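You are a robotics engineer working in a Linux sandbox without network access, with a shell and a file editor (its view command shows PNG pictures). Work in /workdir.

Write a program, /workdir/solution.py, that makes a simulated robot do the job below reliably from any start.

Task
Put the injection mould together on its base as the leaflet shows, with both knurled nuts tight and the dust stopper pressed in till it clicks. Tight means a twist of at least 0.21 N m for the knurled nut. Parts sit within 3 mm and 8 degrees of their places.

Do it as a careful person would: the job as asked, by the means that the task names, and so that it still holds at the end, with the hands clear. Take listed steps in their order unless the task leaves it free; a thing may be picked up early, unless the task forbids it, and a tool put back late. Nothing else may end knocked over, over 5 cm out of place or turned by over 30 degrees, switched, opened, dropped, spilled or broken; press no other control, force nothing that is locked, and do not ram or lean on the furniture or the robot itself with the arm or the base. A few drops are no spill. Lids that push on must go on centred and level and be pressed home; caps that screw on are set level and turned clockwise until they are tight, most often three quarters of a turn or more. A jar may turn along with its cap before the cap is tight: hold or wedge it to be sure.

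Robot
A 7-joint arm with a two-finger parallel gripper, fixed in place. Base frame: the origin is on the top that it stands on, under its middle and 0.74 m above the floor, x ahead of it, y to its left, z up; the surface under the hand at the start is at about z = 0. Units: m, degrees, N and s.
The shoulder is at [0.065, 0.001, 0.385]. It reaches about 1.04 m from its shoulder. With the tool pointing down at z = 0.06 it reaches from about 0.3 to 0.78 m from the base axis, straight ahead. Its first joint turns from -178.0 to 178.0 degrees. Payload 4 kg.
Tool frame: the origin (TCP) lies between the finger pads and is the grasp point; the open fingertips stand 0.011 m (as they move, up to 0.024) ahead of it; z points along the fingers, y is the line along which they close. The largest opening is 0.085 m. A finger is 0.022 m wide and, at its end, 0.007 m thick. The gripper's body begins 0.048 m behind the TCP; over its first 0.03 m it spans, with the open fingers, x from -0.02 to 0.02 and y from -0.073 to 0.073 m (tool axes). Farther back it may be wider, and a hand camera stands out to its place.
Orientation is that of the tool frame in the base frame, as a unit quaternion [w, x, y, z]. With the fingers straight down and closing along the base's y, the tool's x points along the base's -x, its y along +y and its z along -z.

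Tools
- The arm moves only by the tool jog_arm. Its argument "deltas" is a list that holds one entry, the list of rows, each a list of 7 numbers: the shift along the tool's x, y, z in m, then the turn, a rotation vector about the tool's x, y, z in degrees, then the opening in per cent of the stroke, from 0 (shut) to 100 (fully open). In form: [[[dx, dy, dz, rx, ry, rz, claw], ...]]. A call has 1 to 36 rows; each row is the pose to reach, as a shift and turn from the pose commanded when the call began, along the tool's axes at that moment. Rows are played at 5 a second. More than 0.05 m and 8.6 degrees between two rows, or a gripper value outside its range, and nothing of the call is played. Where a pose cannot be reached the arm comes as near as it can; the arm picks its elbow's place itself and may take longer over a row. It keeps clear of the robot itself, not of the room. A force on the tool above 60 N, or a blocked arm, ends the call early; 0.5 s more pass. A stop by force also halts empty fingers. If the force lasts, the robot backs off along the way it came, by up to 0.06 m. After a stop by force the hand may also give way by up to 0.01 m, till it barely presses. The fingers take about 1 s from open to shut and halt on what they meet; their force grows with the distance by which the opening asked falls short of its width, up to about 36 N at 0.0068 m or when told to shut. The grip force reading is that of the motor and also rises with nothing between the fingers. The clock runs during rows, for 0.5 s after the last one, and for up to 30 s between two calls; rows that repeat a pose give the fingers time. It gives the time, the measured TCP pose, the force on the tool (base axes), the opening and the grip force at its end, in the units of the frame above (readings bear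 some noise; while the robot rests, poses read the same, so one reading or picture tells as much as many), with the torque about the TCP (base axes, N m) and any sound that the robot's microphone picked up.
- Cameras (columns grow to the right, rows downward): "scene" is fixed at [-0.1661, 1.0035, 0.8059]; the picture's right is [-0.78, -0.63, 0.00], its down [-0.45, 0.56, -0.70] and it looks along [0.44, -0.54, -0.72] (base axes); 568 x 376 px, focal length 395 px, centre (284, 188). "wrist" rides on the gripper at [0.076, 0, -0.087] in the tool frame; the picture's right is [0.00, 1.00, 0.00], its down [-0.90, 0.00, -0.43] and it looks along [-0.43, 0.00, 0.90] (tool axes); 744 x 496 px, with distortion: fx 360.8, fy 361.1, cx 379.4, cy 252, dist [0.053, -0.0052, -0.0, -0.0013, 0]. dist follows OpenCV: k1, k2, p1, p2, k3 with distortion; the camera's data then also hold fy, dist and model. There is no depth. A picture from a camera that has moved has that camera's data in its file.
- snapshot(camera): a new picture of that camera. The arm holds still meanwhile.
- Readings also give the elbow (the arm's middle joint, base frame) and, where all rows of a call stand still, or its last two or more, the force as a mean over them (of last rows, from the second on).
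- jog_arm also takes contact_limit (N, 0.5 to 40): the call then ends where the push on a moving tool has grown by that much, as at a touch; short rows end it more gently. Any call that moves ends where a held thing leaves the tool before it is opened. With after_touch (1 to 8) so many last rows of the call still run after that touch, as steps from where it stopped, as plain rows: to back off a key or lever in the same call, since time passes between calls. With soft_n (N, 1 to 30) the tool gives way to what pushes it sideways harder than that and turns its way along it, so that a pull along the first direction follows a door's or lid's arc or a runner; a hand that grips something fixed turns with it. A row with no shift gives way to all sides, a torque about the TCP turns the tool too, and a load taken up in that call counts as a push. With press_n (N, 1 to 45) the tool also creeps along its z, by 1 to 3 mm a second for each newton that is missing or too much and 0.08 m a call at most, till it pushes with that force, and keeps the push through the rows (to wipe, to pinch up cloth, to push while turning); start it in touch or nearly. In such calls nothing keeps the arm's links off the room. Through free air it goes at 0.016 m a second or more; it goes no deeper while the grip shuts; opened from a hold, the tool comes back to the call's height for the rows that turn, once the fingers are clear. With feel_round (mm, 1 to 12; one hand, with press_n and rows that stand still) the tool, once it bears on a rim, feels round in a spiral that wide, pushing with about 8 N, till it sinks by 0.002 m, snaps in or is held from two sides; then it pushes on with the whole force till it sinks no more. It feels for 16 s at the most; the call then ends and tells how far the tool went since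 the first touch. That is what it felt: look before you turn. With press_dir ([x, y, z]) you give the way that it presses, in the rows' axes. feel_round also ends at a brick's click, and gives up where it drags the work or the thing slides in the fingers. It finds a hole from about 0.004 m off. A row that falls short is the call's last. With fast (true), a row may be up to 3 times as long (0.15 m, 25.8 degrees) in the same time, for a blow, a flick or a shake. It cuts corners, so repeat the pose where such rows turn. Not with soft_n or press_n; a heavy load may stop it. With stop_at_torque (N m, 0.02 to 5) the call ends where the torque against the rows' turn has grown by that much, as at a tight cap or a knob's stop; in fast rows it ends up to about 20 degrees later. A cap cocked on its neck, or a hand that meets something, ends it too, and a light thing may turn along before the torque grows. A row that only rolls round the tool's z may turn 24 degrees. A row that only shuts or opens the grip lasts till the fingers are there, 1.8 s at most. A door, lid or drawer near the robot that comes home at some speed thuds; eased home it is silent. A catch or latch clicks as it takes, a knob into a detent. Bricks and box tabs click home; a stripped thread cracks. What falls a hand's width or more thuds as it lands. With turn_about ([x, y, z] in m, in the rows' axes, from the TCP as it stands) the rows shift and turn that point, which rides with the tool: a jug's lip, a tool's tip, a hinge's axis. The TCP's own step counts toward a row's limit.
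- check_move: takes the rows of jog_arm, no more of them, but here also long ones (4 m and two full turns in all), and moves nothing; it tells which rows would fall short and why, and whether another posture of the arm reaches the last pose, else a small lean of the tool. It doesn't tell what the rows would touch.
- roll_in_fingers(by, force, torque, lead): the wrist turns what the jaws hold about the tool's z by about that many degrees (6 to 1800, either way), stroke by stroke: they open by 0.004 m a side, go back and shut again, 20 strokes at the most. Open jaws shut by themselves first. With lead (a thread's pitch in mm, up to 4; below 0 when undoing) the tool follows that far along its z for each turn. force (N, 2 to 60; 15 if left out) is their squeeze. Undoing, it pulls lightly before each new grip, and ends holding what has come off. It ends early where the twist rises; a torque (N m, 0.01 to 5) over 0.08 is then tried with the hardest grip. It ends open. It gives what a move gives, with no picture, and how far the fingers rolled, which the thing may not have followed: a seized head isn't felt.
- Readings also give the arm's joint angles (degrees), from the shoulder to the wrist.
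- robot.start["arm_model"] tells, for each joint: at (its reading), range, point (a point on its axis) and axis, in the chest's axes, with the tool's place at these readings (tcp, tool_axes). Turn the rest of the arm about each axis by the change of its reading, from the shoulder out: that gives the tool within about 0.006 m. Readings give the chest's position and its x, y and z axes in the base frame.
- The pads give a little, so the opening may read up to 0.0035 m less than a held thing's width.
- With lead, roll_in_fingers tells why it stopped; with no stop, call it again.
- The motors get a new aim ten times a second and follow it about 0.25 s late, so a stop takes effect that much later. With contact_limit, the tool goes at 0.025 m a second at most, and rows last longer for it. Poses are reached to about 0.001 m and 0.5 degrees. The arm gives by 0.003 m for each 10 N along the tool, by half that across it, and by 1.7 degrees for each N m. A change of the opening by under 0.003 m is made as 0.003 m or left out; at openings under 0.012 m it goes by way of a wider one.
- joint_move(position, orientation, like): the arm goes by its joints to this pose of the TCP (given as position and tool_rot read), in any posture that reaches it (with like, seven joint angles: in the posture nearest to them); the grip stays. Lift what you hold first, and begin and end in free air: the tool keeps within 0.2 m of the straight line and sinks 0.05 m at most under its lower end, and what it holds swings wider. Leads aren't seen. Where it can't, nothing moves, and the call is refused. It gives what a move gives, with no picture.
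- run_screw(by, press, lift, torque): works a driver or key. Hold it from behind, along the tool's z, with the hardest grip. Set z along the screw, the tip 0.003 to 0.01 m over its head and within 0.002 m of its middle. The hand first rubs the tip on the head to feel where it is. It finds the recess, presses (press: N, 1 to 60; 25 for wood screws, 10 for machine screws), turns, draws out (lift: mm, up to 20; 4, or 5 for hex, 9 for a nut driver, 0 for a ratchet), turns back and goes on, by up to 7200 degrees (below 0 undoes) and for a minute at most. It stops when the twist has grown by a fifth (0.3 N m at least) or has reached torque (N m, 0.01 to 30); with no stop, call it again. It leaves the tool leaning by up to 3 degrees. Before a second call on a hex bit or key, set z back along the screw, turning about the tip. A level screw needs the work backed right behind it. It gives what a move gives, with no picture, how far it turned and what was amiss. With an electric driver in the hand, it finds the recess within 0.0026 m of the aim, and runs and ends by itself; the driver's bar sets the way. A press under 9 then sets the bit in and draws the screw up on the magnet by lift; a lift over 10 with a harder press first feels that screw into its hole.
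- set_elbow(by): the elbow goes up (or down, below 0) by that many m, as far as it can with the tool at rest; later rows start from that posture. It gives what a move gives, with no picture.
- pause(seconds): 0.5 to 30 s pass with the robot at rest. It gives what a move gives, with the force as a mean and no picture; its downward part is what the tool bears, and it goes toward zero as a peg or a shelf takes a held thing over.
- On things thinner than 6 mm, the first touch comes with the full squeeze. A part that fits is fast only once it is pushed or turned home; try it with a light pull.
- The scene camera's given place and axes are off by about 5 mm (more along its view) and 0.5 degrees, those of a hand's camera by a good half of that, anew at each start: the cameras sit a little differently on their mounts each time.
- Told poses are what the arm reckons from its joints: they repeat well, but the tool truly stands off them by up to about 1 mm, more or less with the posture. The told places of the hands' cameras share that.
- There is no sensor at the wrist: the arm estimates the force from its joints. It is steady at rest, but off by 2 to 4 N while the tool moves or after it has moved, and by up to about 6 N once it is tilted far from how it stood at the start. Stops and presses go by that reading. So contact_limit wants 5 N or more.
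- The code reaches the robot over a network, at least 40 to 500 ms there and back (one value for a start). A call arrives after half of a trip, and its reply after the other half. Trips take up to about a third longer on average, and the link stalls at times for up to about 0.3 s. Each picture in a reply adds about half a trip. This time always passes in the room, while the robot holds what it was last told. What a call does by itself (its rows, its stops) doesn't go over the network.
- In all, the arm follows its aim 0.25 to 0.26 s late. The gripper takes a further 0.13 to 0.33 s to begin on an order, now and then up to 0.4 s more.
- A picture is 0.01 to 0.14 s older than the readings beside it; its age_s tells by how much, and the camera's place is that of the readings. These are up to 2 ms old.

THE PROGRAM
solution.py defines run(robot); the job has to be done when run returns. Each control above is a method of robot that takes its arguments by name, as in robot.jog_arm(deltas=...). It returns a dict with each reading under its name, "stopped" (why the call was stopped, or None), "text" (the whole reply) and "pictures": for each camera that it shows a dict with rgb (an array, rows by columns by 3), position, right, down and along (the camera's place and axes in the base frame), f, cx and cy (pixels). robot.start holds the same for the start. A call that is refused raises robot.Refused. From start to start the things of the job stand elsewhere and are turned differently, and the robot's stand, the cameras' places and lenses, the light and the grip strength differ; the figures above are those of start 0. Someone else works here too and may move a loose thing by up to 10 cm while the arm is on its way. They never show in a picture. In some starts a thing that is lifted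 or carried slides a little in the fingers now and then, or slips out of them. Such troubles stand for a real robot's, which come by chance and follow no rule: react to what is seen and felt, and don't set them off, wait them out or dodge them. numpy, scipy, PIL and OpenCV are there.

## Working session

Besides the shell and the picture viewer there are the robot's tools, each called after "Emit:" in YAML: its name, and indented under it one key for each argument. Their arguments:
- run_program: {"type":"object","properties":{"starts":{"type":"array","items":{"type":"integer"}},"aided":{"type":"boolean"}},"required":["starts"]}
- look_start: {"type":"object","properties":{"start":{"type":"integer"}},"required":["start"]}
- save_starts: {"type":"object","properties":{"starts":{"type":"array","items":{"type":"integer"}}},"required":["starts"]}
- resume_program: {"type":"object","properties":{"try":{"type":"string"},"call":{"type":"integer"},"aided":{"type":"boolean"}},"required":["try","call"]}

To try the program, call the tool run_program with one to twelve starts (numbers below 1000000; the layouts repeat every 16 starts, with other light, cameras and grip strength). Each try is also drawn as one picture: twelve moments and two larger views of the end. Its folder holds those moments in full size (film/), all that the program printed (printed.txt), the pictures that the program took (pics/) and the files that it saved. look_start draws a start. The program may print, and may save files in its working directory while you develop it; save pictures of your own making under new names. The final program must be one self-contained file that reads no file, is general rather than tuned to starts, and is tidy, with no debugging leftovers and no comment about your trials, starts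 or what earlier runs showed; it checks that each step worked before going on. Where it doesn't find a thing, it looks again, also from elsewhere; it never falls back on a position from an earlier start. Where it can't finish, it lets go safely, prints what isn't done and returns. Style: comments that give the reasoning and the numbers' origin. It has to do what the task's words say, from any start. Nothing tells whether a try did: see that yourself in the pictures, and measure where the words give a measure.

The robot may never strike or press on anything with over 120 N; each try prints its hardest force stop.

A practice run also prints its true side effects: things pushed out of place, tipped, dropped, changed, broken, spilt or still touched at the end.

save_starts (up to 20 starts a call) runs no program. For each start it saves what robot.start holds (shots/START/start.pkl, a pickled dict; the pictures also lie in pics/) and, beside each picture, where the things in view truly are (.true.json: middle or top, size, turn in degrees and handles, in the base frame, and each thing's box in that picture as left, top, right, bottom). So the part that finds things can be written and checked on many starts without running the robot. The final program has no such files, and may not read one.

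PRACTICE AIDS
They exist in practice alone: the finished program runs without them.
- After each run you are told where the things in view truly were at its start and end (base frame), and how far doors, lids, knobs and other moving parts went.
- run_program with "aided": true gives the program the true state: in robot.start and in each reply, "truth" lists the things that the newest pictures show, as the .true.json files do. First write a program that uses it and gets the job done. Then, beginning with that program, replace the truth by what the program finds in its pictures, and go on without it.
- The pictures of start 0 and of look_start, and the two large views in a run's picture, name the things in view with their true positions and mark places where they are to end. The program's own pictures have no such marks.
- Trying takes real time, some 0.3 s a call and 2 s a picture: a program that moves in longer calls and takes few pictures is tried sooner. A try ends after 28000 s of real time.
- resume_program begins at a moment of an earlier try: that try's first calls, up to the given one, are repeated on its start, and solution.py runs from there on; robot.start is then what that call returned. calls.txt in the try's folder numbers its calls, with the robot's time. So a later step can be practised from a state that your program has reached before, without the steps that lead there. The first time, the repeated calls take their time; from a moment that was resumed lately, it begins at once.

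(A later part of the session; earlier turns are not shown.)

```bash
cd /workdir && cat src/j_job.py | tail -n +261
```

```text
        self.fit_held(arm.look())

    # ----- putting it down -----

    def stand(self, goals, steepest):
        """Of the goals, that to which the held part is best brought, and the opening to let go."""
        poses = [pose for goal in goals for pose in alike(self.held.kind, goal)]
        best = best_stand(stands(poses, inv(self.grip), self.span, steepest, 2.5), self.span, self.bench.but(self.held))
        return best and best[1:]

    def height_over(self, goal):
        return (self.arm.pose @ self.grip)[2, 3] - goal[2, 3]

    def release(self, opening):
        arm = self.arm
        arm.go(arm.pose)  # takes the load off, so that the hand does not jump as it lets go
        self.held.pose, self.held = arm.pose @ self.grip, None
        arm.set_fingers(opening)
        arm.go(arm.aim @ shift(z=-20), 7)
        arm.go(arm.aim @ shift(z=20 - HOVER))
        arm.set_fingers(STROKE)

    def set_down(self, seat=None):
        """Stands or lays the held part on a bare place on the table."""
        part, bench = self.held, self.bench
        for goals in itertools.chain(bench.stages(part, seat), bench.stages(part, None)):
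            if stand := self.stand(goals, STEEPEST + 5):
                break
        else:
            return self.let_lie()
        goal, opening = stand
        picture = self.look_from(shift(z=30) @ goal @ inv(self.grip))
        self.fit_held(picture)
        bench.update([picture], part)
        if gap(Thing(part.kind, goal), bench.but(part)) < 15:
            raise Trouble(f"the place for the {part.kind} is taken")
        if not self.stand([goal], STEEPEST + 10):  # it has slid meanwhile
            return self.let_lie()
        self.carry(shift(z=12) @ goal, 5, contact_limit=10)
        self.carry(shift(z=-6) @ goal, 2, contact_limit=7)
        log('   set down', round(self.height_over(goal), 1), desc(part))  # DEV
        sure = part.merit > 0.4 and abs(self.height_over(goal)) < 4
        self.release(opening)
        part.pose = shift(z=-part.lowest) @ part.pose
        if not sure:
            bench.forget(part)

    def let_lie(self):
        """Lowers the held part onto a bare place just as it hangs, to be looked for afresh."""
        part, arm = self.held, self.arm
        spots = self.bench.free_spots(part)
        if spots:
            self.travel(upright_over(spots[0], 90, self.span))
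        arm.go(shift(z=2 - hand_at(arm.pose, self.span).lowest) @ arm.pose, 3, contact_limit=7)
        log('   let lie', arm.pose[:3, 3])  # DEV
        self.release(self.span + 12)
        self.bench.forget(part)

    def lower(self, goal, reach):
        """Lowers the held part onto its seat, to within reach of it; false if it sticks."""
        part = self.held
        # It hovers as low as it can with room to shift sideways.
        lift = next((lift + 3 for lift in range(120, 12, -3)
                     if gap(Thing(part.kind, shift(z=lift) @ goal), self.bench.mould) < 7), 15)
        self.travel(shift(z=lift + 12 + self.droop) @ goal @ inv(self.grip))
        for height in (lift + 20,) * (part.kind in PLATES) + (lift, lift - 3):
            picture = self.arm.look()
            self.fit_held(picture)
            if part.merit < 0.4 or not self.stand([goal], steepest_for(part.kind) + 10):
                return False
            seat = self.bench.mould_shift(picture) @ goal
            show(picture, [joined(self.bench.mould)], [part])  # DEV
            self.carry(shift(z=height) @ seat, 5)
        SLIP(self, None)  # DEV
        for depth in (3, 15):  # the second only if it has met nothing yet
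            self.carry(shift(z=-depth) @ seat, 2.5, contact_limit=10)
            if self.height_over(goal) > -2:
                break
        log('   down', (self.arm.pose @ self.grip)[:3, 3] - seat[:3, 3], bool(self.arm.reply["stopped"]))  # DEV
        # The holes leave 0.4 mm of play, about what the camera can tell: a rim is left by feel.
        before = np.inf
        while reach < self.height_over(goal) < before - 1.5 and norm((part.pose - seat)[:2, 3]) < 5:
            before = self.height_over(goal)
            self.arm.press(12, feel_round=3)
            self.check_hold()
            log('   felt', (self.arm.pose @ self.grip)[:3, 3] - seat[:3, 3], str(self.arm.reply["stopped"])[18:70])  # DEV
        if before < np.inf:  # it may have given way in the fingers instead of sinking in
            self.fit_held(self.arm.look())
        if (-14 < self.height_over(goal) < max(reach, 4.5) and norm((part.pose - seat)[:2, 3]) < 5
                and angle(part.pose[:3, 2], seat[:3, 2]) < 10):
            return True
        self.move(shift(z=lift + 5 - self.height_over(goal)) @ self.arm.pose, 4)
        return False

    def start_nut(self, goal):
        """Turns the nut clockwise under a light push, and tries by a pull if the thread has taken."""
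        arm = self.arm
        axis = shift(*self.held.middle)
        turned = np.clip(arm.reply["joint angles"][6] + 130, 30, 120)  # well short of the joint's end
        poses = [axis @ turn(z=-part) @ inv(axis) @ arm.aim for part in np.linspace(0, turned, 20)]
        arm.press(8, poses[:6] + list(itertools.takewhile(reachable, poses[6:])))  # a leaning wrist swings round
        self.check_hold()
        before = self.height_over(goal)
        self.move(shift(z=9) @ arm.pose, 1, contact_limit=6)
        log('   started', round(before, 1), round(self.height_over(goal), 1))  # DEV
        return self.height_over(goal) < before + 3

    def fit_in(self, seat):
        """Brings the held part onto its seat; false if that does not work out with this grip."""
        part = self.held
        for _ in range(3):
            stand = self.stand([seat.pose], steepest_for(part.kind) + 6)
            if not stand or part.merit < 0.4:  # no way in, or no telling how it sits in the fingers
                break
            goal, opening = stand
            if self.lower(goal, ENTERED.get(part.kind, HOME)) and (part.kind != "nut" or self.start_nut(goal)):
                self.release(opening)
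                self.inspect(part, seat)
                return True
        return False

    def inspect(self, part, seat):
        """Believes a part to be on its seat only if a picture shows it there; else it counts as
        missing, and is looked for from several sides."""
        self.bench.forget(part)
        picture = self.arm.look()
        moved = self.bench.mould_shift(picture)
        part.pose = moved @ shift(z=max(part.pose[2, 3] - seat.pose[2, 3], 0)) @ seat.pose
        judge(part, [picture], self.bench.things, IN_HOLE)
        show(picture, [part], self.bench.things)  # DEV
        part.pose = inv(moved) @ part.pose
        if part.merit > 0.45 and sits_on(seat, part, ENTERED.get(part.kind, HOME - 1) + 1):
            self.bench.things.append(part)
            del self.bench.last_seen[part.kind]
        self.bench.check_pins([picture])
        log('   seated', round(part.merit, 2), round(view_of(part, picture, self.bench.things), 2), (inv(seat.pose) @ part.pose)[:3, 3])  # DEV

    # ----- making it fast -----

    def tighten(self, nut, seat):
        """Runs a nut down its M6 thread, and twists it well over the 0.21 N m that are asked."""
        arm = self.arm
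        lowest = upright_over(seat.pose[:3, 3], 5, 30)
        tool = shift(z=nut.pose[2, 3] - seat.pose[2, 3]) @ lowest
        self.travel(shift(z=40) @ tool)
        arm.set_fingers(42)
        if not arm.go(tool, 4, contact_limit=10):
            raise Trouble("something is in the way to the nut")
        for _ in range(6):  # a call makes two to three turns, and seven are needed
            if arm.pose[2, 3] < lowest[2, 3]:  # the tool follows the thread even if the nut lags
                arm.go(shift(z=lowest[2, 3] + 1 - arm.pose[2, 3]) @ arm.pose)
            stop = arm.roll(1800, 0.25)
            log('   rolled', round(arm.pose[2, 3] - lowest[2, 3], 1), arm.reply["text"].split('fingers rolled')[1].replace('\n', ' '))  # DEV
            if stop:
                break
        if "twist" in stop:
            # A margin for the reading's error. Weak fingers slip here, which does no harm.
            arm.roll(30, 0.35)
            log('   rolled', round(arm.pose[2, 3] - lowest[2, 3], 1), arm.reply["text"].split('fingers rolled')[1].replace('\n', ' '))  # DEV
            nut.pose = seat.pose
        arm.set_fingers(45)
        arm.go(shift(z=HOVER) @ arm.aim, 10)
        return "twist" in stop

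    def press_home(self, stopper, seat):
        """Presses the stopper with the shut fingertips, with the 45 N that a push fit takes at most."""
        arm = self.arm
        tool = upright_over(seat.pose[:3, 3], stopper.shape.high[2], 0)
        self.travel(shift(z=40) @ tool)
        arm.set_fingers(0)
        arm.go(shift(z=10) @ tool, 10)
        arm.go(shift(z=-2) @ tool, 2, contact_limit=8)
        clicked = bool(arm.reply.get("heard"))
        arm.press(45, [arm.aim] * 20)
        clicked |= bool(arm.reply.get("heard"))
        log('   pressed', clicked, round(arm.pose[2, 3] - tool[2, 3], 1), arm.reply["ft_force"])  # DEV
        arm.go(shift(z=HOVER + 15) @ arm.pose, 5)
        stopper.pose = seat.pose
        return clicked

    # ----- the steps -----

    def on_seat(self, seat, reach):
        return next((part for part in self.bench.loose(seat.kind) if sits_on(seat, part, reach)), None)

    def advance(self, step):
        """Does the next thing that a step needs."""
        bench, kind, seat = self.bench, step[0], self.bench.seat(step)
        if self.held:
            if self.held.kind != kind or not self.fit_in(seat):
                self.set_down(self.held.kind == kind and seat)
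        elif (part := self.on_seat(seat, HOME)) and (kind not in ENTERED or step in self.fast):
            part.pose = seat.pose
            bench.mould.append(part)
        elif kind in ENTERED and (part := self.on_seat(seat, ENTERED[kind] + 1)):
            if self.tighten(part, seat) if kind == "nut" else self.press_home(part, seat):
                self.fast.add(step)
            self.arm.set_fingers(STROKE)
            self.inspect(part, seat)
        elif not bench.loose(kind) or (kind in bench.last_seen and lacking(kind, bench.things)):
            self.search(seat)
        else:
            part, plan = self.approach(seat)
            if plan:
                self.pick(part, plan)
            else:
                self.nudge(part, seat)

    def run(self):
        effort = collections.Counter()
        while steps := self.bench.steps_left():
            step = steps[0]
            if self.bench.mould and (effort[step] == (step == STEPS[0])): save_state(self); log('=====', *step)  # DEV
            effort[step] += 1
            if effort[step] > 50:  # three moves do a step when all goes well
                raise Trouble(f"the {step[0]} could not be put in")
            try:
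                if self.bench.mould:
                    self.advance(step)
                else:
                    self.take_stock()
            except (Trouble, self.robot.Refused) as trouble:
                print(f"Trying again: {trouble}.")
                log('!! trouble', trouble, self.arm.pose[:3, 3], self.arm.reply["time"])  # DEV
                effort[step] += 3
                self.arm.go(shift(z=60 * (self.arm.pose[2, 3] < 250)) @ self.arm.pose, 10)

    def stand_back(self):
        """Puts down what may still be held, and takes the hand clear."""
        for put_down in (self.set_down, self.let_lie):
            if self.held:
                with contextlib.suppress(Trouble):
                    put_down()
        self.rise(80)


def run(robot):
    job = Job(robot)
    load_state(job)  # DEV
    try:
        job.run()
        print("The mould is together, both nuts are tight and the stopper has clicked in.")
    except (Trouble, robot.Refused) as trouble:
        print(f"Stopped: {trouble}. Not done: {', '.join(kind for kind, _ in job.bench.steps_left())}.")
    job.stand_back()
```

```bash
cd /workdir && cat src/a_geom.py src/b_shape.py src/c_parts.py src/d_hand.py
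```

```text
import collections
import contextlib
import dataclasses
import functools
import itertools

import cv2
import numpy as np
from scipy.spatial.transform import Rotation

# ---------------------------------------------------------------------------------------------
# Frames. Lengths are in mm and angles in degrees; a pose is a 4 x 4 matrix.
# ---------------------------------------------------------------------------------------------
UP = np.array([0.0, 0.0, 1.0])


def frame(place=(0, 0, 0), axes=None):
    pose = np.eye(4)
    pose[:3, 3] = place
    if axes is not None:
        pose[:3, :3] = axes
    return pose


def shift(x=0.0, y=0.0, z=0.0):
    return frame((x, y, z))


def turn(x=0.0, y=0.0, z=0.0):
    """The turn by the rotation vector (x, y, z)."""
    return frame(axes=cv2.Rodrigues(np.radians([x, y, z], dtype=float))[0])


def turn_of(pose):
    return Rotation.from_matrix(pose[:3, :3]).as_rotvec(degrees=True)


def inv(pose):
    return frame(-pose[:3, :3].T @ pose[:3, 3], pose[:3, :3].T)


def apply(pose, points):
    return np.asarray(points, float) @ pose[:3, :3].T + pose[:3, 3]


def norm(vectors):
    return np.linalg.norm(vectors, axis=-1)


def yaw_of(pose):
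    return np.degrees(np.arctan2(pose[1, 0], pose[0, 0]))


def angle(a, b):
    return np.degrees(np.arctan2(norm(np.cross(a, b)), np.dot(a, b)))


def wrap(degrees, period=360.0):
    return (degrees + period / 2) % period - period / 2


# ---------------------------------------------------------------------------------------------
# Shapes: boxes and cylinders that stand along their own z, with the edges that a camera sees.
# ---------------------------------------------------------------------------------------------
def box(length, width, z0, z1, x=0.0, y=0.0):
    return (x, y, (z0 + z1) / 2, length / 2, width / 2, (z1 - z0) / 2, 0)


def rod(diameter, z0, z1, x=0.0, y=0.0):
    return (x, y, (z0 + z1) / 2, diameter / 2, diameter / 2, (z1 - z0) / 2, 1)


def line(a, b, step, weight=1.0):
    """Edge samples, one a row: place (3), direction (3), weight."""
    a, b = np.array(a, float), np.array(b, float)
    count = max(2, round(norm(b - a) / step))
    share = (np.arange(count)[:, None] + 0.5) / count
    return np.c_[a + share * (b - a), np.tile((b - a) / norm(b - a), (count, 1)), [weight] * count]


def circle(diameter, z, x=0.0, y=0.0, weight=1.0):
    phase = np.linspace(0, 2 * np.pi, int(np.clip(1.6 * diameter, 12, 48)), endpoint=False)
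    c, s, level = np.cos(phase), np.sin(phase), np.zeros_like(phase)
    return np.c_[x + c * diameter / 2, y + s * diameter / 2, level + z, -s, c, level, level + weight]


def oblong(length, width, z, x=0.0, y=0.0, weight=1.0):
    corners = [(x + i * length / 2, y + j * width / 2, z) for i, j in ((1, 1), (-1, 1), (-1, -1), (1, -1))]
    step = np.clip((length + width) / 40, 2, 5)
    return np.vstack([line(corners[k - 1], corners[k], step, weight) for k in range(4)])


class Shape:
    """Solids (for hiding and for clearance) and marks, the rims of holes and pockets."""
    FAINT = 0.3  # weight of side and foot edges: the metal sides mirror the table

    def __init__(self, solids, marks=()):
        self.solids, self.marks = np.array(solids, float), marks
        self.cages = []
        for x, y, z, a, b, h, is_rod in solids:
            edges = [circle(2 * a, level, x, y, weight) if is_rod else oblong(2 * a, 2 * b, level, x, y, weight)
                     for level, weight in ((z + h, 1.0), (z - h, self.FAINT))]
            if not is_rod:
                edges += [line((x + i, y + j, z - h), (x + i, y + j, z + h), 5, self.FAINT)
                          for i in (a, -a) for j in (b, -b)]
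            self.cages.append(np.vstack(edges))
        self.edges = np.vstack([*self.cages, *marks])
        # Clearance is told from points on the shapes, so long cylinders get hoops between their ends.
        hoops = [circle(2 * a, level, x, y)[::1 if a > 28 else 3] for x, y, z, a, _, h, is_rod in solids if is_rod
                 for level in np.arange(z - h, z + h - 2, 20 if a > 28 else 8)[1:]]
        self.points = np.vstack([*self.cages, *hoops])[:, :3]
        self.low = (self.solids[:, :3] - self.solids[:, 3:6]).min(0)
        self.high = (self.solids[:, :3] + self.solids[:, 3:6]).max(0)
        self.middle = (self.low + self.high) / 2
        self.radius = norm(self.high - self.middle)

    def outline(self, eye):
        """The edge samples that can be seen from eye, with the flanks of the cylinders."""
        edges = [self.edges]
        for x, y, z, r, _, h, _ in self.solids[self.solids[:, 6] > 0]:
            distance = np.hypot(eye[0] - x, eye[1] - y)
            if distance > 1.5 * r:
                for side in (1, -1):
                    phase = np.arctan2(eye[1] - y, eye[0] - x) + side * np.arccos(r / distance)
                    u, v = x + r * np.cos(phase), y + r * np.sin(phase)
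                    edges.append(line((u, v, z - h), (u, v, z + h), np.clip(h / 5, 1.5, 3), 0.6))
        edges = np.vstack(edges)
        return edges[~self.hides(edges[:, :3], eye, -0.15)]

    def hides(self, points, eye, grow=0.0):
        """Which of the points lie behind or in a solid, seen from eye."""
        start = points[:, None] - self.solids[:, :3]
        way = (eye - points)[:, None] + 1e-9
        half = self.solids[:, 3:6] + grow
        one, two = (-half - start) / way, (half - start) / way
        enter, leave = np.minimum(one, two).max(2), np.maximum(one, two).min(2)
        square = (way[..., :2] ** 2).sum(2)
        nearest = -(start[..., :2] * way[..., :2]).sum(2) / square
        chord = nearest ** 2 - ((start[..., :2] ** 2).sum(2) - half[:, 0] ** 2) / square
        root, is_rod = np.sqrt(np.maximum(chord, 0)), self.solids[:, 6] > 0
        enter = np.where(is_rod, np.maximum(enter, nearest - root), enter)
        leave = np.where(is_rod, np.minimum(leave, nearest - root + 2 * root), leave)
        return (np.maximum(enter, 0) < np.minimum(leave, 1)).any(1)

    def distance(self, points):
        """How far each point is from the nearest solid; below zero inside."""
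        off = np.abs(points[:, None] - self.solids[:, :3])
        out = off - self.solids[:, 3:6]
        is_rod = self.solids[:, 6] > 0
        out[:, is_rod, 0] = norm(off[:, is_rod, :2]) - self.solids[is_rod, 3]
        out[:, is_rod, 1] = -1e3
        return (norm(np.maximum(out, 0)) + np.minimum(out.max(2), 0)).min(1)


class Thing:
    def __init__(self, kind, pose, shape=None):
        self.kind, self.pose, self.shape = kind, pose, shape or SHAPES[kind]
        self.merit = 0.0

    @property
    def middle(self):
        return apply(self.pose, self.shape.middle)

    @property
    def lean(self):
        return angle(self.pose[:3, 2], UP)

    @property
    def lowest(self):
        return apply(self.pose, self.shape.points)[:, 2].min()


def gap(one, others, most=20.0):
    """The least distance from a thing to the others, up to most; below zero where they overlap."""
    for other in others:
        if norm(one.middle - other.middle) < one.shape.radius + other.shape.radius + most:
            for body, probe in ((one, other), (other, one)):
                points = apply(inv(body.pose) @ probe.pose, probe.shape.points)
                rim = max(most, 0)
                points = points[((points > body.shape.low - rim) & (points < body.shape.high + rim)).all(1)]
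                if len(points):
                    most = min(most, body.shape.distance(points).min())
                if most < -5:
                    return most
    return most


def joined(things):
    """Things that are square with the first of them, as one."""
    solids, marks = [], []
    for thing in things:
        place = (inv(things[0].pose) @ thing.pose)[:3, 3]
        solids += [solid + np.r_[place, np.zeros(4)] for solid in thing.shape.solids]
        marks += [mark + np.r_[place, np.zeros(4)] for mark in thing.shape.marks]
    return Thing(things[0].kind, things[0].pose, Shape(solids, marks))


# ---------------------------------------------------------------------------------------------
# The parts, as measured with the hand's camera. Each stands on z = 0, long side along x.
# ---------------------------------------------------------------------------------------------
POSTS, GUIDES, POCKETS = (-70, 70), (-44, 44), (-20, 20)
PINS = [(x, y) for x in POCKETS for y in (-11, 11)]
RACK_HOLES = (-110, -70, -30, 10)

SHAPES = {
    "base": Shape([box(205.4, 89.8, 0, 18.7)]  # up to the chamfer; the top is at 20
                  + [rod(12, 20, 107, x) for x in POSTS] + [rod(6, 107, 121, x) for x in POSTS]
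                  + [rod(8, 20, 68, x) for x in GUIDES]
                  + [rod(10, 20, 24, x, y) for x in (-93, 93) for y in (-36, 36)]),
    "rack": Shape([box(260, 44, 0, 24)],
                  [circle(12.8, 24, x) for x in (*RACK_HOLES, 60)] + [circle(7.9, 24, 112)]),
    "spacer": Shape([box(26, 56, 0, 52)], [circle(12.8, 52)]),
    "ejector": Shape([box(110, 56, 0, 12)],
                     [circle(8.8, 12, x) for x in GUIDES] + [circle(12.6, 12, x, y) for x, y in PINS]),
    "pin": Shape([rod(12, 0, 5), rod(6, 5, 73), rod(4.2, 73, 76)]),
    "retainer": Shape([box(110, 56, 0, 10)],
                      [circle(8.8, 10, x) for x in GUIDES] + [circle(7.1, 10, x, y) for x, y in PINS]),
    "spring": Shape([rod(16, 0, 29.2)], [circle(8.8, 29.2)]),
    "core": Shape([box(166, 56, 0, 20)],
                  [circle(12.6, 20, x) for x in POSTS] + [oblong(26.8, 40.8, 20, x) for x in POCKETS]),
    "insert": Shape([box(26, 40, 0, 11), box(20.6, 35, 11, 20)], [circle(7.2, 20, 0, y) for y in (-11, 11)]),
    "cavity": Shape([box(166, 56, 0, 18)], [circle(12.6, 18, x) for x in (0, *POSTS)]),
    "nut": Shape([rod(29.3, 0, 16)], [circle(8.5, 16)]),
    "bush": Shape([rod(12, 0, 18), rod(26, 18, 34)], [circle(7.6, 34)]),
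    "ring": Shape([rod(52, 0, 12)], [circle(26.9, 12)]),
    "stopper": Shape([rod(5.2, 0, 1.5), rod(7, 1.5, 7), rod(19.8, 7, 18), rod(18, 18, 19)]),
    "leaflet": Shape([box(420, 297, -12, 0)]),
    "prop": Shape([box(440, 330, 0, 5, y=100)]),  # the leaflet's prop and the strip behind it
    # The robot's own foot, column, plate, pole and first link.
    "stand": Shape([rod(240, 0, 15), rod(210, 15, 73), box(210, 346, 73, 103, 16, 43),
                    rod(60, 103, 900, -55, 168), rod(110, 103, 450, 60, 0)]),
}


def resting(kind, tip_x=0.0, tip_y=0.0):
    """The pose of a part that is tipped so and rests on the table with its middle over the origin."""
    shape, tipped = SHAPES[kind], turn(tip_x, tip_y)
    x, y, _ = apply(tipped, shape.middle)
    return shift(-x, -y, -apply(tipped, shape.points)[:, 2].min()) @ tipped


# How each kind can come to rest. A headed part also lies on its head's rim and its other end.
RESTS = {kind: [resting(kind, *tip) for tip in tips] for kind, tips in {
    "base": [()], "rack": [()], "ejector": [()], "retainer": [()], "core": [()], "cavity": [()],
    "ring": [()], "leaflet": [(59, 0)],
    "spacer": [(), (90, 0), (0, 90)],
    "insert": [(), (90, 0), (0, 90), (180, 0)],
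    "pin": [(), (0, 93)],
    "spring": [(), (0, 90)],
    "nut": [(), (0, 90)],
    "bush": [(), (0, 69), (0, 90), (0, 180)],
    "stopper": [(), (0, 20), (0, 44), (0, 90), (0, 180)],
}.items()}
ROUND = ("pin", "spring", "nut", "bush", "ring", "stopper")
EITHER_WAY_UP = ("spacer", "spring", "nut")
PLATES = ("ejector", "retainer", "core", "cavity")
LONG = ("base", "rack", *PLATES)
COUNTS = {**dict.fromkeys(RESTS, 1), "spacer": 2, "pin": 4, "spring": 2, "insert": 2, "nut": 2}


def lacking(kind, things):
    return sum(thing.kind == kind for thing in things) < COUNTS[kind]


# ---------------------------------------------------------------------------------------------
# The hand, in the tool frame, as measured in side views.
# ---------------------------------------------------------------------------------------------
def fingertip(opening):
    """How far the fingertips stand ahead of the TCP: they swing on links 57 mm long."""
    return np.sqrt(57.15 ** 2 - (opening / 2 - 5.2) ** 2) - 32.3


WRIST = [rod(78, -330, -103),
         box(24, 36, -122, -85, x=-43),    # fitting opposite the camera
         box(42, 38, -115, -82, x=82),     # camera, with 4 mm to spare
         box(32, 12, -126, -103, x=54),    # its bracket
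         box(46, 94, -172, -140, x=58)]    # housing on the wrist


@functools.lru_cache(None)
def hand_shape(opening, with_wrist=False):
    tip, inner = fingertip(opening), opening / 2
    solids = [box(39, 60, -103, -48), box(39, 146, -95, -62)]
    for side in (1, -1):
        solids += [box(22, 7.5, tip - 7, tip, y=side * (inner + 3.75)),
                   box(22, 13, tip - 40, tip - 7, y=side * (inner + 6.5)),
                   box(30, 32, tip - 56, tip - 39, y=side * (inner + 15.5)),
                   box(39, 10 + 0.55 * inner, -64, tip - 50, y=side * (9 + 0.725 * inner)),
                   box(24, 34, -64, tip - 50, y=side * (inner + 29))]
    return Shape(solids + WRIST * with_wrist)
```

```bash
cd /workdir && cat src/e_fit.py src/g_arm.py
```

```text
# ---------------------------------------------------------------------------------------------
# Pictures, and fitting the shapes' edges to them.
# ---------------------------------------------------------------------------------------------
# Hues against the table's, as tests on (red over green, blue over green).
COLOURS = {
    "table": lambda r, b: (abs(r) < 0.06) & (abs(b) < 0.07),
    "grey": lambda r, b: (b > 0.07) & (b < 0.4) & (r > -0.22) & (r < 0.05),
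    "wood": lambda r, b: (r > 0.09) & (r < 0.45) & (b > -0.42) & (b < -0.08),
    "yellow": lambda r, b: (b < -0.36) & (r > -0.15) & (r < 0.55),
    "red": lambda r, b: r > 0.55,
    "blue": lambda r, b: (r < -0.3) & (b > 0.4),
}


class Mount:
    """What is learnt about a camera: where it truly sits, from where it is told to sit, and the
    hue that the table has in its pictures (the logarithms of red and of blue over green)."""

    def __init__(self):
        self.error = np.eye(4)
        self.table = np.array([0.06, -0.17])  # beige

    def learn_table(self, pictures):
        hues = np.vstack([picture.hue[::4, ::4].reshape(-1, 2) for picture in pictures])
        for spread in (0.12, 0.07, 0.05):
            alike = (np.abs(hues - self.table) < spread).all(1)
            if alike.any():
                self.table = np.median(hues[alike], 0)


def sharpened(rgb):
    """Cameras blur by 0.7 to 1.3 pixels. All are brought near the sharpest, so that one set of
    thresholds does. The blur shows in how much 2 pixels more of it flatten the strongest edges."""
    steep, flat = (cv2.dilate(np.hypot(cv2.Sobel(grey, -1, 1, 0), cv2.Sobel(grey, -1, 0, 1)), None)
                   for grey in (rgb.mean(2), cv2.GaussianBlur(rgb.mean(2), (0, 0), 2)))
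    ratio = np.median((steep / (flat + 1e-3))[flat >= np.percentile(flat, 97)])
    excess = np.clip(4 / max(ratio ** 2 - 1, 1) - 0.75 ** 2, 0, 1.2)
    return np.maximum(rgb + 1.4 * float(excess) * (rgb - cv2.GaussianBlur(rgb, (0, 0), 1.2)), 0)


class Picture:
    def __init__(self, data, mount=None, tool=None, opening=85.0):
        plain = np.asarray(data["rgb"], np.float32)
        self.rgb = sharpened(plain)
        axes = Rotation.from_matrix(np.c_[data["right"], data["down"], data["along"]]).as_matrix()
        self.told = frame(1000 * np.array(data["position"]), axes)
        self.mount = mount or Mount()
        self.focal = np.array([data["f"], data.get("fy", data["f"])])
        self.centre = np.array([data["cx"], data["cy"]])
        self.lens = np.array(data.get("dist", np.zeros(5)), float)
        self.size = np.array(self.rgb.shape[1::-1])
        self.tool, self.hand = tool, hand_shape(round(opening))
        logs = np.log(cv2.GaussianBlur(plain, (0, 0), 0.9) + 8)
        self.hue, self.masks, self.guesses = logs[..., ::2] - logs[..., 1:2], {}, {}

    @property
    def pose(self):
        return self.told @ self.mount.error

    @property
    def eye(self):
        return self.pose[:3, 3]

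    def project(self, points):
        local = apply(inv(self.pose), points)
        # Points behind the camera or far to its side are sent well out of the picture.
        x, y = np.moveaxis(np.clip(local[..., :2] / np.maximum(local[..., 2:], 1e-3), -1.6, 1.6), -1, 0)
        k1, k2, p1, p2, k3 = self.lens
        r = x * x + y * y
        gain = 1 + r * (k1 + r * (k2 + r * k3))
        return self.centre + self.focal * np.stack([x * gain + 2 * p1 * x * y + p2 * (r + 2 * x * x),
                                                    y * gain + 2 * p2 * x * y + p1 * (r + 2 * y * y)], -1)

    def rays(self, pixels):
        flat = (np.array(pixels, float).reshape(-1, 1, 2) - self.centre) / self.focal
        flat = cv2.undistortPoints(flat, np.eye(3), self.lens).reshape(-1, 2)
        return np.c_[flat, np.ones(len(flat))] @ self.pose[:3, :3].T

    def on_level(self, pixels, z=0.0):
        rays = self.rays(pixels)
        return self.eye + rays * (z - self.eye[2]) / np.minimum(rays[:, 2:], -1e-3)

    def sample(self, pixels, image=None):
        pixels = np.asarray(pixels, np.float32)
        return cv2.remap(self.rgb if image is None else image, pixels[..., 0], pixels[..., 1],
                         cv2.INTER_LINEAR, borderMode=cv2.BORDER_REPLICATE)

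    def sees(self, points, others=()):
        """Which points are in the picture and hidden neither by the hand nor by other things."""
        pixels = self.project(points)
        seen = ((pixels > 4) & (pixels < self.size - 5)).all(1)
        if self.tool is not None:
            into = inv(self.tool)
            seen &= ~self.hand.hides(apply(into, points), apply(into, self.eye), 1.0)
        for other in others:
            into = inv(other.pose)
            seen &= ~other.shape.hides(apply(into, points), apply(into, self.eye), -0.1)
        return seen

    def coloured(self, colour):
        if colour not in self.masks:
            self.masks[colour] = COLOURS[colour](*np.moveaxis(self.hue - self.mount.table, 2, 0))
        return self.masks[colour]

    def shows_table(self, points):
        if not self.sees(points).all():
            return False
        columns, rows = np.round(self.project(points)).astype(int).T
        return self.coloured("table")[rows, columns].all()

    def shadow(self, shape, pose, grow=0):
        """The mask of the pixels that a shape covers, grown by so many pixels."""
        mask = np.zeros(self.rgb.shape[:2], np.uint8)
        for cage in shape.cages:
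            points = apply(pose, cage[:, :3])
            points = points[apply(inv(self.pose), points)[:, 2] > 5]
            if len(points):
                hull = cv2.convexHull(np.round(self.project(points)).astype(np.int32))
                cv2.fillConvexPoly(mask, hull, 1)
        return cv2.dilate(mask, np.ones((2 * grow + 1,) * 2, np.uint8)) > 0

    def grain(self):
        """The edges' directions as doubled angles, so that either sign of a step counts alike."""
        smooth = cv2.GaussianBlur(self.rgb, (0, 0), 0.7)
        u, v = (cv2.Sobel(smooth, -1, *order) / 8 for order in ((1, 0), (0, 1)))
        power = (u * u + v * v).sum(2) + (0.02 * (norm(smooth) + 60)) ** 2
        return (u * u - v * v).sum(2) / power, 2 * (u * v).sum(2) / power

    def find_edges(self, thing, reach, others):
        """Looks across each edge of the thing, reach pixels either way, for a step in colour.

        Returns the edge points, the pixels per mm that they move across the edge, how many
        pixels off the step lies, how clear it is (0 to 1) and the points' own weights.
        """
        edges = thing.shape.outline(apply(inv(thing.pose), self.eye))
        points = apply(thing.pose, edges[:, :3])
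        seen = self.sees(points, others)
        edges, points = edges[seen], points[seen]
        if not len(points):
            return points, points, np.zeros(0), np.zeros(0), np.zeros(0)
        pixels = self.project(points)
        slope = np.stack([self.project(points + 0.1 * axis) - pixels for axis in np.eye(3)], 2) / 0.1
        along = np.einsum("nij,nj->ni", slope, edges[:, 3:6] @ thing.pose[:3, :3].T)
        along /= norm(along)[:, None] + 1e-9
        across = along[:, ::-1] * (1, -1)
        steps = np.arange(-reach - 1.5, reach + 1.6, 0.5)
        track = pixels[:, None] + steps[:, None] * across[:, None]
        colour = sum(self.sample(track + k * along[:, None]) for k in (-1, 0, 1)) / 3
        change = norm(colour[:, 4:] - colour[:, :-4] + colour[:, 3:-1] - colour[:, 1:-3])
        steps = steps[2:-2]
        # Steps count by their share of the brightness there, so dark parts do as well as bright.
        contrast = change / (norm(colour[:, 2:-2]) + 60)
        peak = (change[:, 1:-1] >= change[:, :-2]) & (change[:, 1:-1] >= change[:, 2:])
        clear = (contrast ** 2 / (contrast ** 2 + 0.12 ** 2))[:, 1:-1] * peak
        merit = clear * contrast[:, 1:-1] ** 0.3 * np.exp(-0.7 * (steps[1:-1] / reach) ** 2)
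        best, rows = merit.argmax(1), np.arange(len(points))
        before, at, after = (change[rows, best + k] for k in range(3))
        between = np.clip((after - before) / (4 * at - 2 * before - 2 * after + 1e-6), -0.5, 0.5)
        return (points, np.einsum("ni,nij->nj", across, slope), steps[best + 1] + 0.5 * between,
                clear[rows, best], edges[:, 6])


def near_line_of_sight(thing, others, eye):
    """Those of the other things that may stand between the eye and the thing."""
    way = eye - thing.middle
    found = []
    for other in others:
        off = other.middle - thing.middle
        miss = norm(off - way * np.clip(off @ way / (way @ way), 0, 1))
        if other is not thing and miss < other.shape.radius + thing.shape.radius:
            found.append(other)
    return found


def fit(things, pictures, play, others=(), reaches=(5, 4, 3, 2, 2, 1.5), axes=None, mount=None):
    """Moves the things till their edges lie on those in the pictures (robust Gauss-Newton).

    play: how far each may be off, as standard deviations along and about x, y, z of the base
    frame or of the given axes. With mount, the camera's seat on the hand is fitted as well.
    Returns, for each thing, the share of its visible edges that were found.
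    """
    axes = np.eye(3) if axes is None else axes
    spread = np.tile(play, len(things)).astype(float)
    if mount:
        spread = np.r_[spread, 5, 5, 5, 0.6, 0.6, 0.6]  # twice the error that the task states
    moved = np.zeros(len(spread))
    for reach in reaches:
        rows, offs, weights, owners, nominal = [], [], [], [], []
        for picture, (k, thing) in itertools.product(pictures, enumerate(things)):
            hiding = near_line_of_sight(thing, {*others, *things}, picture.eye)
            points, slope, off, clear, weight = picture.find_edges(thing, reach, hiding)
            row = np.zeros((len(points), len(spread)))
            spin = np.radians(np.cross(points - thing.middle, slope))
            row[:, 6 * k:6 * k + 6] = np.c_[slope @ axes, spin @ axes]
            if mount:
                camera = picture.pose[:3, :3]
                spin = np.radians(np.cross(points - picture.eye, slope))
                row[:, -6:] = -np.c_[slope @ camera, spin @ camera]
            rows.append(row)
            offs.append(off)
            weights.append(clear * weight)
            nominal.append(weight)
            owners.append(np.full(len(points), k))
        rows, offs, weights, owners, nominal = map(np.concatenate, (rows, offs, weights, owners, nominal))
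        step = np.zeros(len(spread))
        for scale in np.array([1.0, 0.6, 0.4, 0.3, 0.3]) * reach:
            weight = weights / (1 + ((offs - rows @ step) / scale) ** 2) ** 2
            step = np.linalg.solve(rows.T @ (rows * weight[:, None]) + np.diag(spread ** -2),
                                   rows.T @ (weight * offs) - moved * spread ** -2)
        moved += step
        for k, thing in enumerate(things):
            slide, spin = axes @ step[6 * k:6 * k + 3], axes @ step[6 * k + 3:6 * k + 6]
            thing.pose = shift(*(thing.middle + slide)) @ turn(*spin) @ shift(*-thing.middle) @ thing.pose
        if mount:
            mount.error = mount.error @ shift(*step[-6:-3]) @ turn(*step[-3:])
    found = weights * np.exp(-((offs - rows @ step) / 1.0) ** 2)
    return [found[owners == k].sum() / (nominal[owners == k].sum() + 3) for k in range(len(things))]


# ---------------------------------------------------------------------------------------------
# The arm. Its sizes are those of robot.start["arm_model"].
# ---------------------------------------------------------------------------------------------
SHOULDER = np.array([60.0, 0.0, 385.0])
UPPER_ARM, FOREARM = 421.0, 315.0
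HAND_LENGTH = 309.5     # from the wrist joint to the TCP
STROKE = 85.0
DOWN = turn(x=180)      # fingers down, camera toward +x
ROW_MM, ROW_DEGREES = 44.0, 7.5  # a little under what jog_arm takes
SIDE, ROLL, BEND, TWIST = 3, 4, 5, 6  # places in a stance


def forearm(distance, bearing, height):
    """The frame at the wrist whose z points back along the forearm, with the elbow up."""
    rise = height - SHOULDER[2]
    stretch = np.hypot(distance, rise)
    corner = np.arccos(np.clip((FOREARM ** 2 + stretch ** 2 - UPPER_ARM ** 2) / (2 * FOREARM * stretch), -1, 1))
    return (shift(*SHOULDER) @ turn(z=bearing) @ shift(distance, 0, rise)
            @ turn(y=np.degrees(corner - np.arctan2(rise, distance)) - 90))


def stance(pose):
    """A tool pose in terms that suit the arm: the wrist's distance, bearing and height, a small
    sideways lean that is left to the elbow, and the angles of the wrist's three joints."""
    wrist = apply(pose, (0, 0, -HAND_LENGTH))
    x, y, _ = wrist - SHOULDER
    place = np.hypot(x, y), np.degrees(np.arctan2(y, x)), wrist[2]
    local = inv(forearm(*place)) @ pose @ DOWN
    side = np.clip(np.degrees(np.arctan2(-local[1, 2], abs(local[2, 2]))), -4, 4)
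    local = turn(x=-side) @ local
    roll = wrap(np.degrees(np.arctan2(local[1, 2].round(6), local[0, 2])), 180) if abs(side) == 4 else 0.0
    local = turn(z=-roll) @ local
    bend = np.degrees(np.arctan2(local[0, 2], local[2, 2]))
    return np.array([*place, side, roll, bend, yaw_of(turn(y=-bend) @ local)])


def pose_of(stance):
    *place, side, roll, bend, twist = stance
    return forearm(*place) @ turn(x=side) @ turn(z=roll) @ turn(y=bend) @ turn(z=twist) @ DOWN @ shift(z=HAND_LENGTH)


def leaning(distance, bearing, height, lean):
    """The tool pose with the wrist so far out and the TCP so high, leaning away from the robot."""
    pose = shift(*SHOULDER) @ turn(z=bearing) @ shift(distance) @ turn(y=-lean) @ DOWN @ shift(z=HAND_LENGTH)
    return shift(z=height - pose[2, 3]) @ pose


def reachable(pose):
    """The elbow's range lets the wrist be 243 to 735 mm from the shoulder, here and on its way up;
    the wrist bends by 117 and twists by 175 degrees either way. All are kept with a margin."""
    distance, bearing, height, _, _, bend, twist = stance(pose)
    rise = height - SHOULDER[2]
    return (np.hypot(distance, np.clip(rise, 0, 100)) > 252 and np.hypot(distance, rise) < 728
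            and abs(bearing) < 150 and abs(bend) < 112 and abs(twist) < 160)


def straight(start, end, step=ROW_MM):
    """Poses along the straight way from start (left out) to end."""
    spin = turn_of(inv(start) @ end)
    way = end[:3, 3] - start[:3, 3]
    count = int(max(norm(way) / step, norm(spin) / ROW_DEGREES)) + 1
    return [shift(*way * k / count) @ start @ turn(*spin * k / count) for k in range(1, count + 1)]


def sweep(start, end):
    """Poses from one stance (left out) to another: the way that the joints would take."""
    count = 1
    while True:
        poses = [pose_of(start + (end - start) * k / count) for k in range(count + 1)]
        steps = [inv(a) @ b for a, b in zip(poses, poses[1:])]
        excess = max(max(norm(s[:3, 3]) / ROW_MM, norm(turn_of(s)) / ROW_DEGREES) for s in steps)
        if excess <= 1:
            return poses[1:]
        count = int(count * excess) + 1


class Arm:
    """Rows count from the pose last commanded, the aim, which no reply tells. The joints move in
    small steps, so the measured pose lies round the aim at random; a Kalman filter tracks it."""
    SCATTER = np.diag(np.square([0.35, 0.35, 0.5, 0.2, 0.2, 0.2]))  # mm and degrees, as measured

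    def __init__(self, robot):
        self.robot, self.mount, self.opening = robot, Mount(), STROKE
        self.restart(robot.start)

    def read(self, reply):
        w, x, y, z = reply["tool_rot"]
        self.pose = frame(1000 * np.array(reply["position"]), Rotation.from_quat([x, y, z, w]).as_matrix())
        self.reply, self.width = reply, 1000 * reply["width"]
        log_reply(self)  # DEV

    def restart(self, reply):
        """After a call that chose its own end, only the measured pose tells where the aim is."""
        self.read(reply)
        self.aim, self.doubt = self.pose, 9 * self.SCATTER

    def track(self, aim, free):
        """Carries the doubt over to a new aim; in free air, the measured pose corrects it."""
        back = inv(aim) @ self.aim
        carry = np.kron(np.eye(2), back[:3, :3])
        carry[:3, 3:] = np.radians(np.cross(back[:3, 3], back[:3, :3].T).T)
        self.aim, self.doubt = aim, carry @ self.doubt @ carry.T + self.SCATTER / 100
        if free:
            miss = inv(aim) @ self.pose
            gain = self.doubt @ np.linalg.inv(self.doubt + self.SCATTER)
            change = gain @ np.r_[miss[:3, 3], turn_of(miss)]
            self.aim, self.doubt = aim @ shift(*change[:3]) @ turn(*change[3:]), self.doubt - gain @ self.doubt
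            log('      . miss', miss[:3, 3], turn_of(miss), 'change', change)  # DEV

    def stance_near(self, pose):
        """The wrist can reach a pose in two ways, half a turn apart; this is the one it is nearer to."""
        joints, one = np.array(self.reply["joint angles"][4:]), stance(pose)
        other = one * (1, 1, 1, 1, 1, -1, 1) + (0, 0, 0, 0, np.copysign(180, joints[0]), 0, 180)
        near = min(one, other, key=lambda way: abs(way[ROLL] - joints[0]) + 3 * abs(way[BEND] - joints[1]))
        wound = joints[0] + joints[2] - near[ROLL]
        near[TWIST] = wound + wrap(near[TWIST] - wound)
        return near

    def rows(self, poses):
        steps = [inv(self.aim) @ pose for pose in poses]
        return [[[*map(float, step[:3, 3] / 1000), *map(float, turn_of(step)), 100 * self.opening / STROKE]
                 for step in steps]]

    def play(self, poses, **options):
        """Goes through the poses; false if it was stopped or fell short."""
        for first in range(0, len(poses), 22):  # 22 rows turn by less than half a turn
            part = poses[first:first + 22]
            self.read(self.robot.jog_arm(deltas=self.rows(part + part[-1:]), **options))
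            miss = inv(self.pose) @ part[-1]
            if self.reply["stopped"] or norm(miss[:3, 3]) > 6 or norm(turn_of(miss)) > 2:
                self.restart(self.reply)
                return False
            self.track(part[-1], free=not options)
        return True

    def go(self, pose, step=ROW_MM, **options):
        return self.play(straight(self.aim, pose, step), **options)

    def press(self, force, poses=None, **options):
        """Presses straight down, however the tool leans."""
        down = (self.aim[:3, :3].T @ -UP).tolist()
        rows = self.rows(poses or [self.aim] * 10)
        self.restart(self.robot.jog_arm(deltas=rows, press_n=force, press_dir=down, **options))

    def roll(self, by, torque):
        """Turns a nut clockwise, following a pitch of 1 mm; tells why it stopped, if it did."""
        self.restart(self.robot.roll_in_fingers(by=by, force=30, torque=torque, lead=1.0))
        self.opening = self.width
        return self.reply["stopped"] or ""

    def set_fingers(self, opening):
        self.opening = float(np.clip(opening, 0, STROKE))
        self.read(self.robot.jog_arm(deltas=self.rows([self.aim] * 3)))

    def raise_elbow(self):
        """The arm lets its elbow sink sideways over time, which eats up the wrist's range."""
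        wrist = self.pose[:3, 3] - HAND_LENGTH * self.pose[:3, 2] - SHOULDER
        elbow = 1000 * np.array(self.reply["elbow"]) - SHOULDER
        if angle(np.cross(wrist, elbow), np.cross(wrist, UP)) > 20:
            self.restart(self.robot.set_elbow(by=0.3))

    @property
    def tangled(self):
        """The shoulder and the wrist can each take a pose in a second way, with the joints before
        and after their hinge swung half round. Those joints are then close to their ends."""
        joints = self.reply["joint angles"]
        return abs(joints[0] - stance(self.pose)[1]) > 90 or abs(joints[4]) > 120

    def untangle(self):
        """With both hinges nearly straight, those joints turn back while the tool stays on the spot."""
        x, y, z, w = Rotation.from_matrix(self.aim[:3, :3]).as_quat().tolist()
        with contextlib.suppress(self.robot.Refused):
            self.restart(self.robot.joint_move(position=(self.aim[:3, 3] / 1000).tolist(), orientation=[w, x, y, z],
                                               like=[float(stance(self.aim)[1]), 8, 0, 122, 0, 15, 0]))

    def look(self):
        data = self.robot.snapshot(camera="wrist")["pictures"]["wrist"]
        keep_picture(self, data)  # DEV
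        return Picture(data, self.mount, self.pose, self.width)
```

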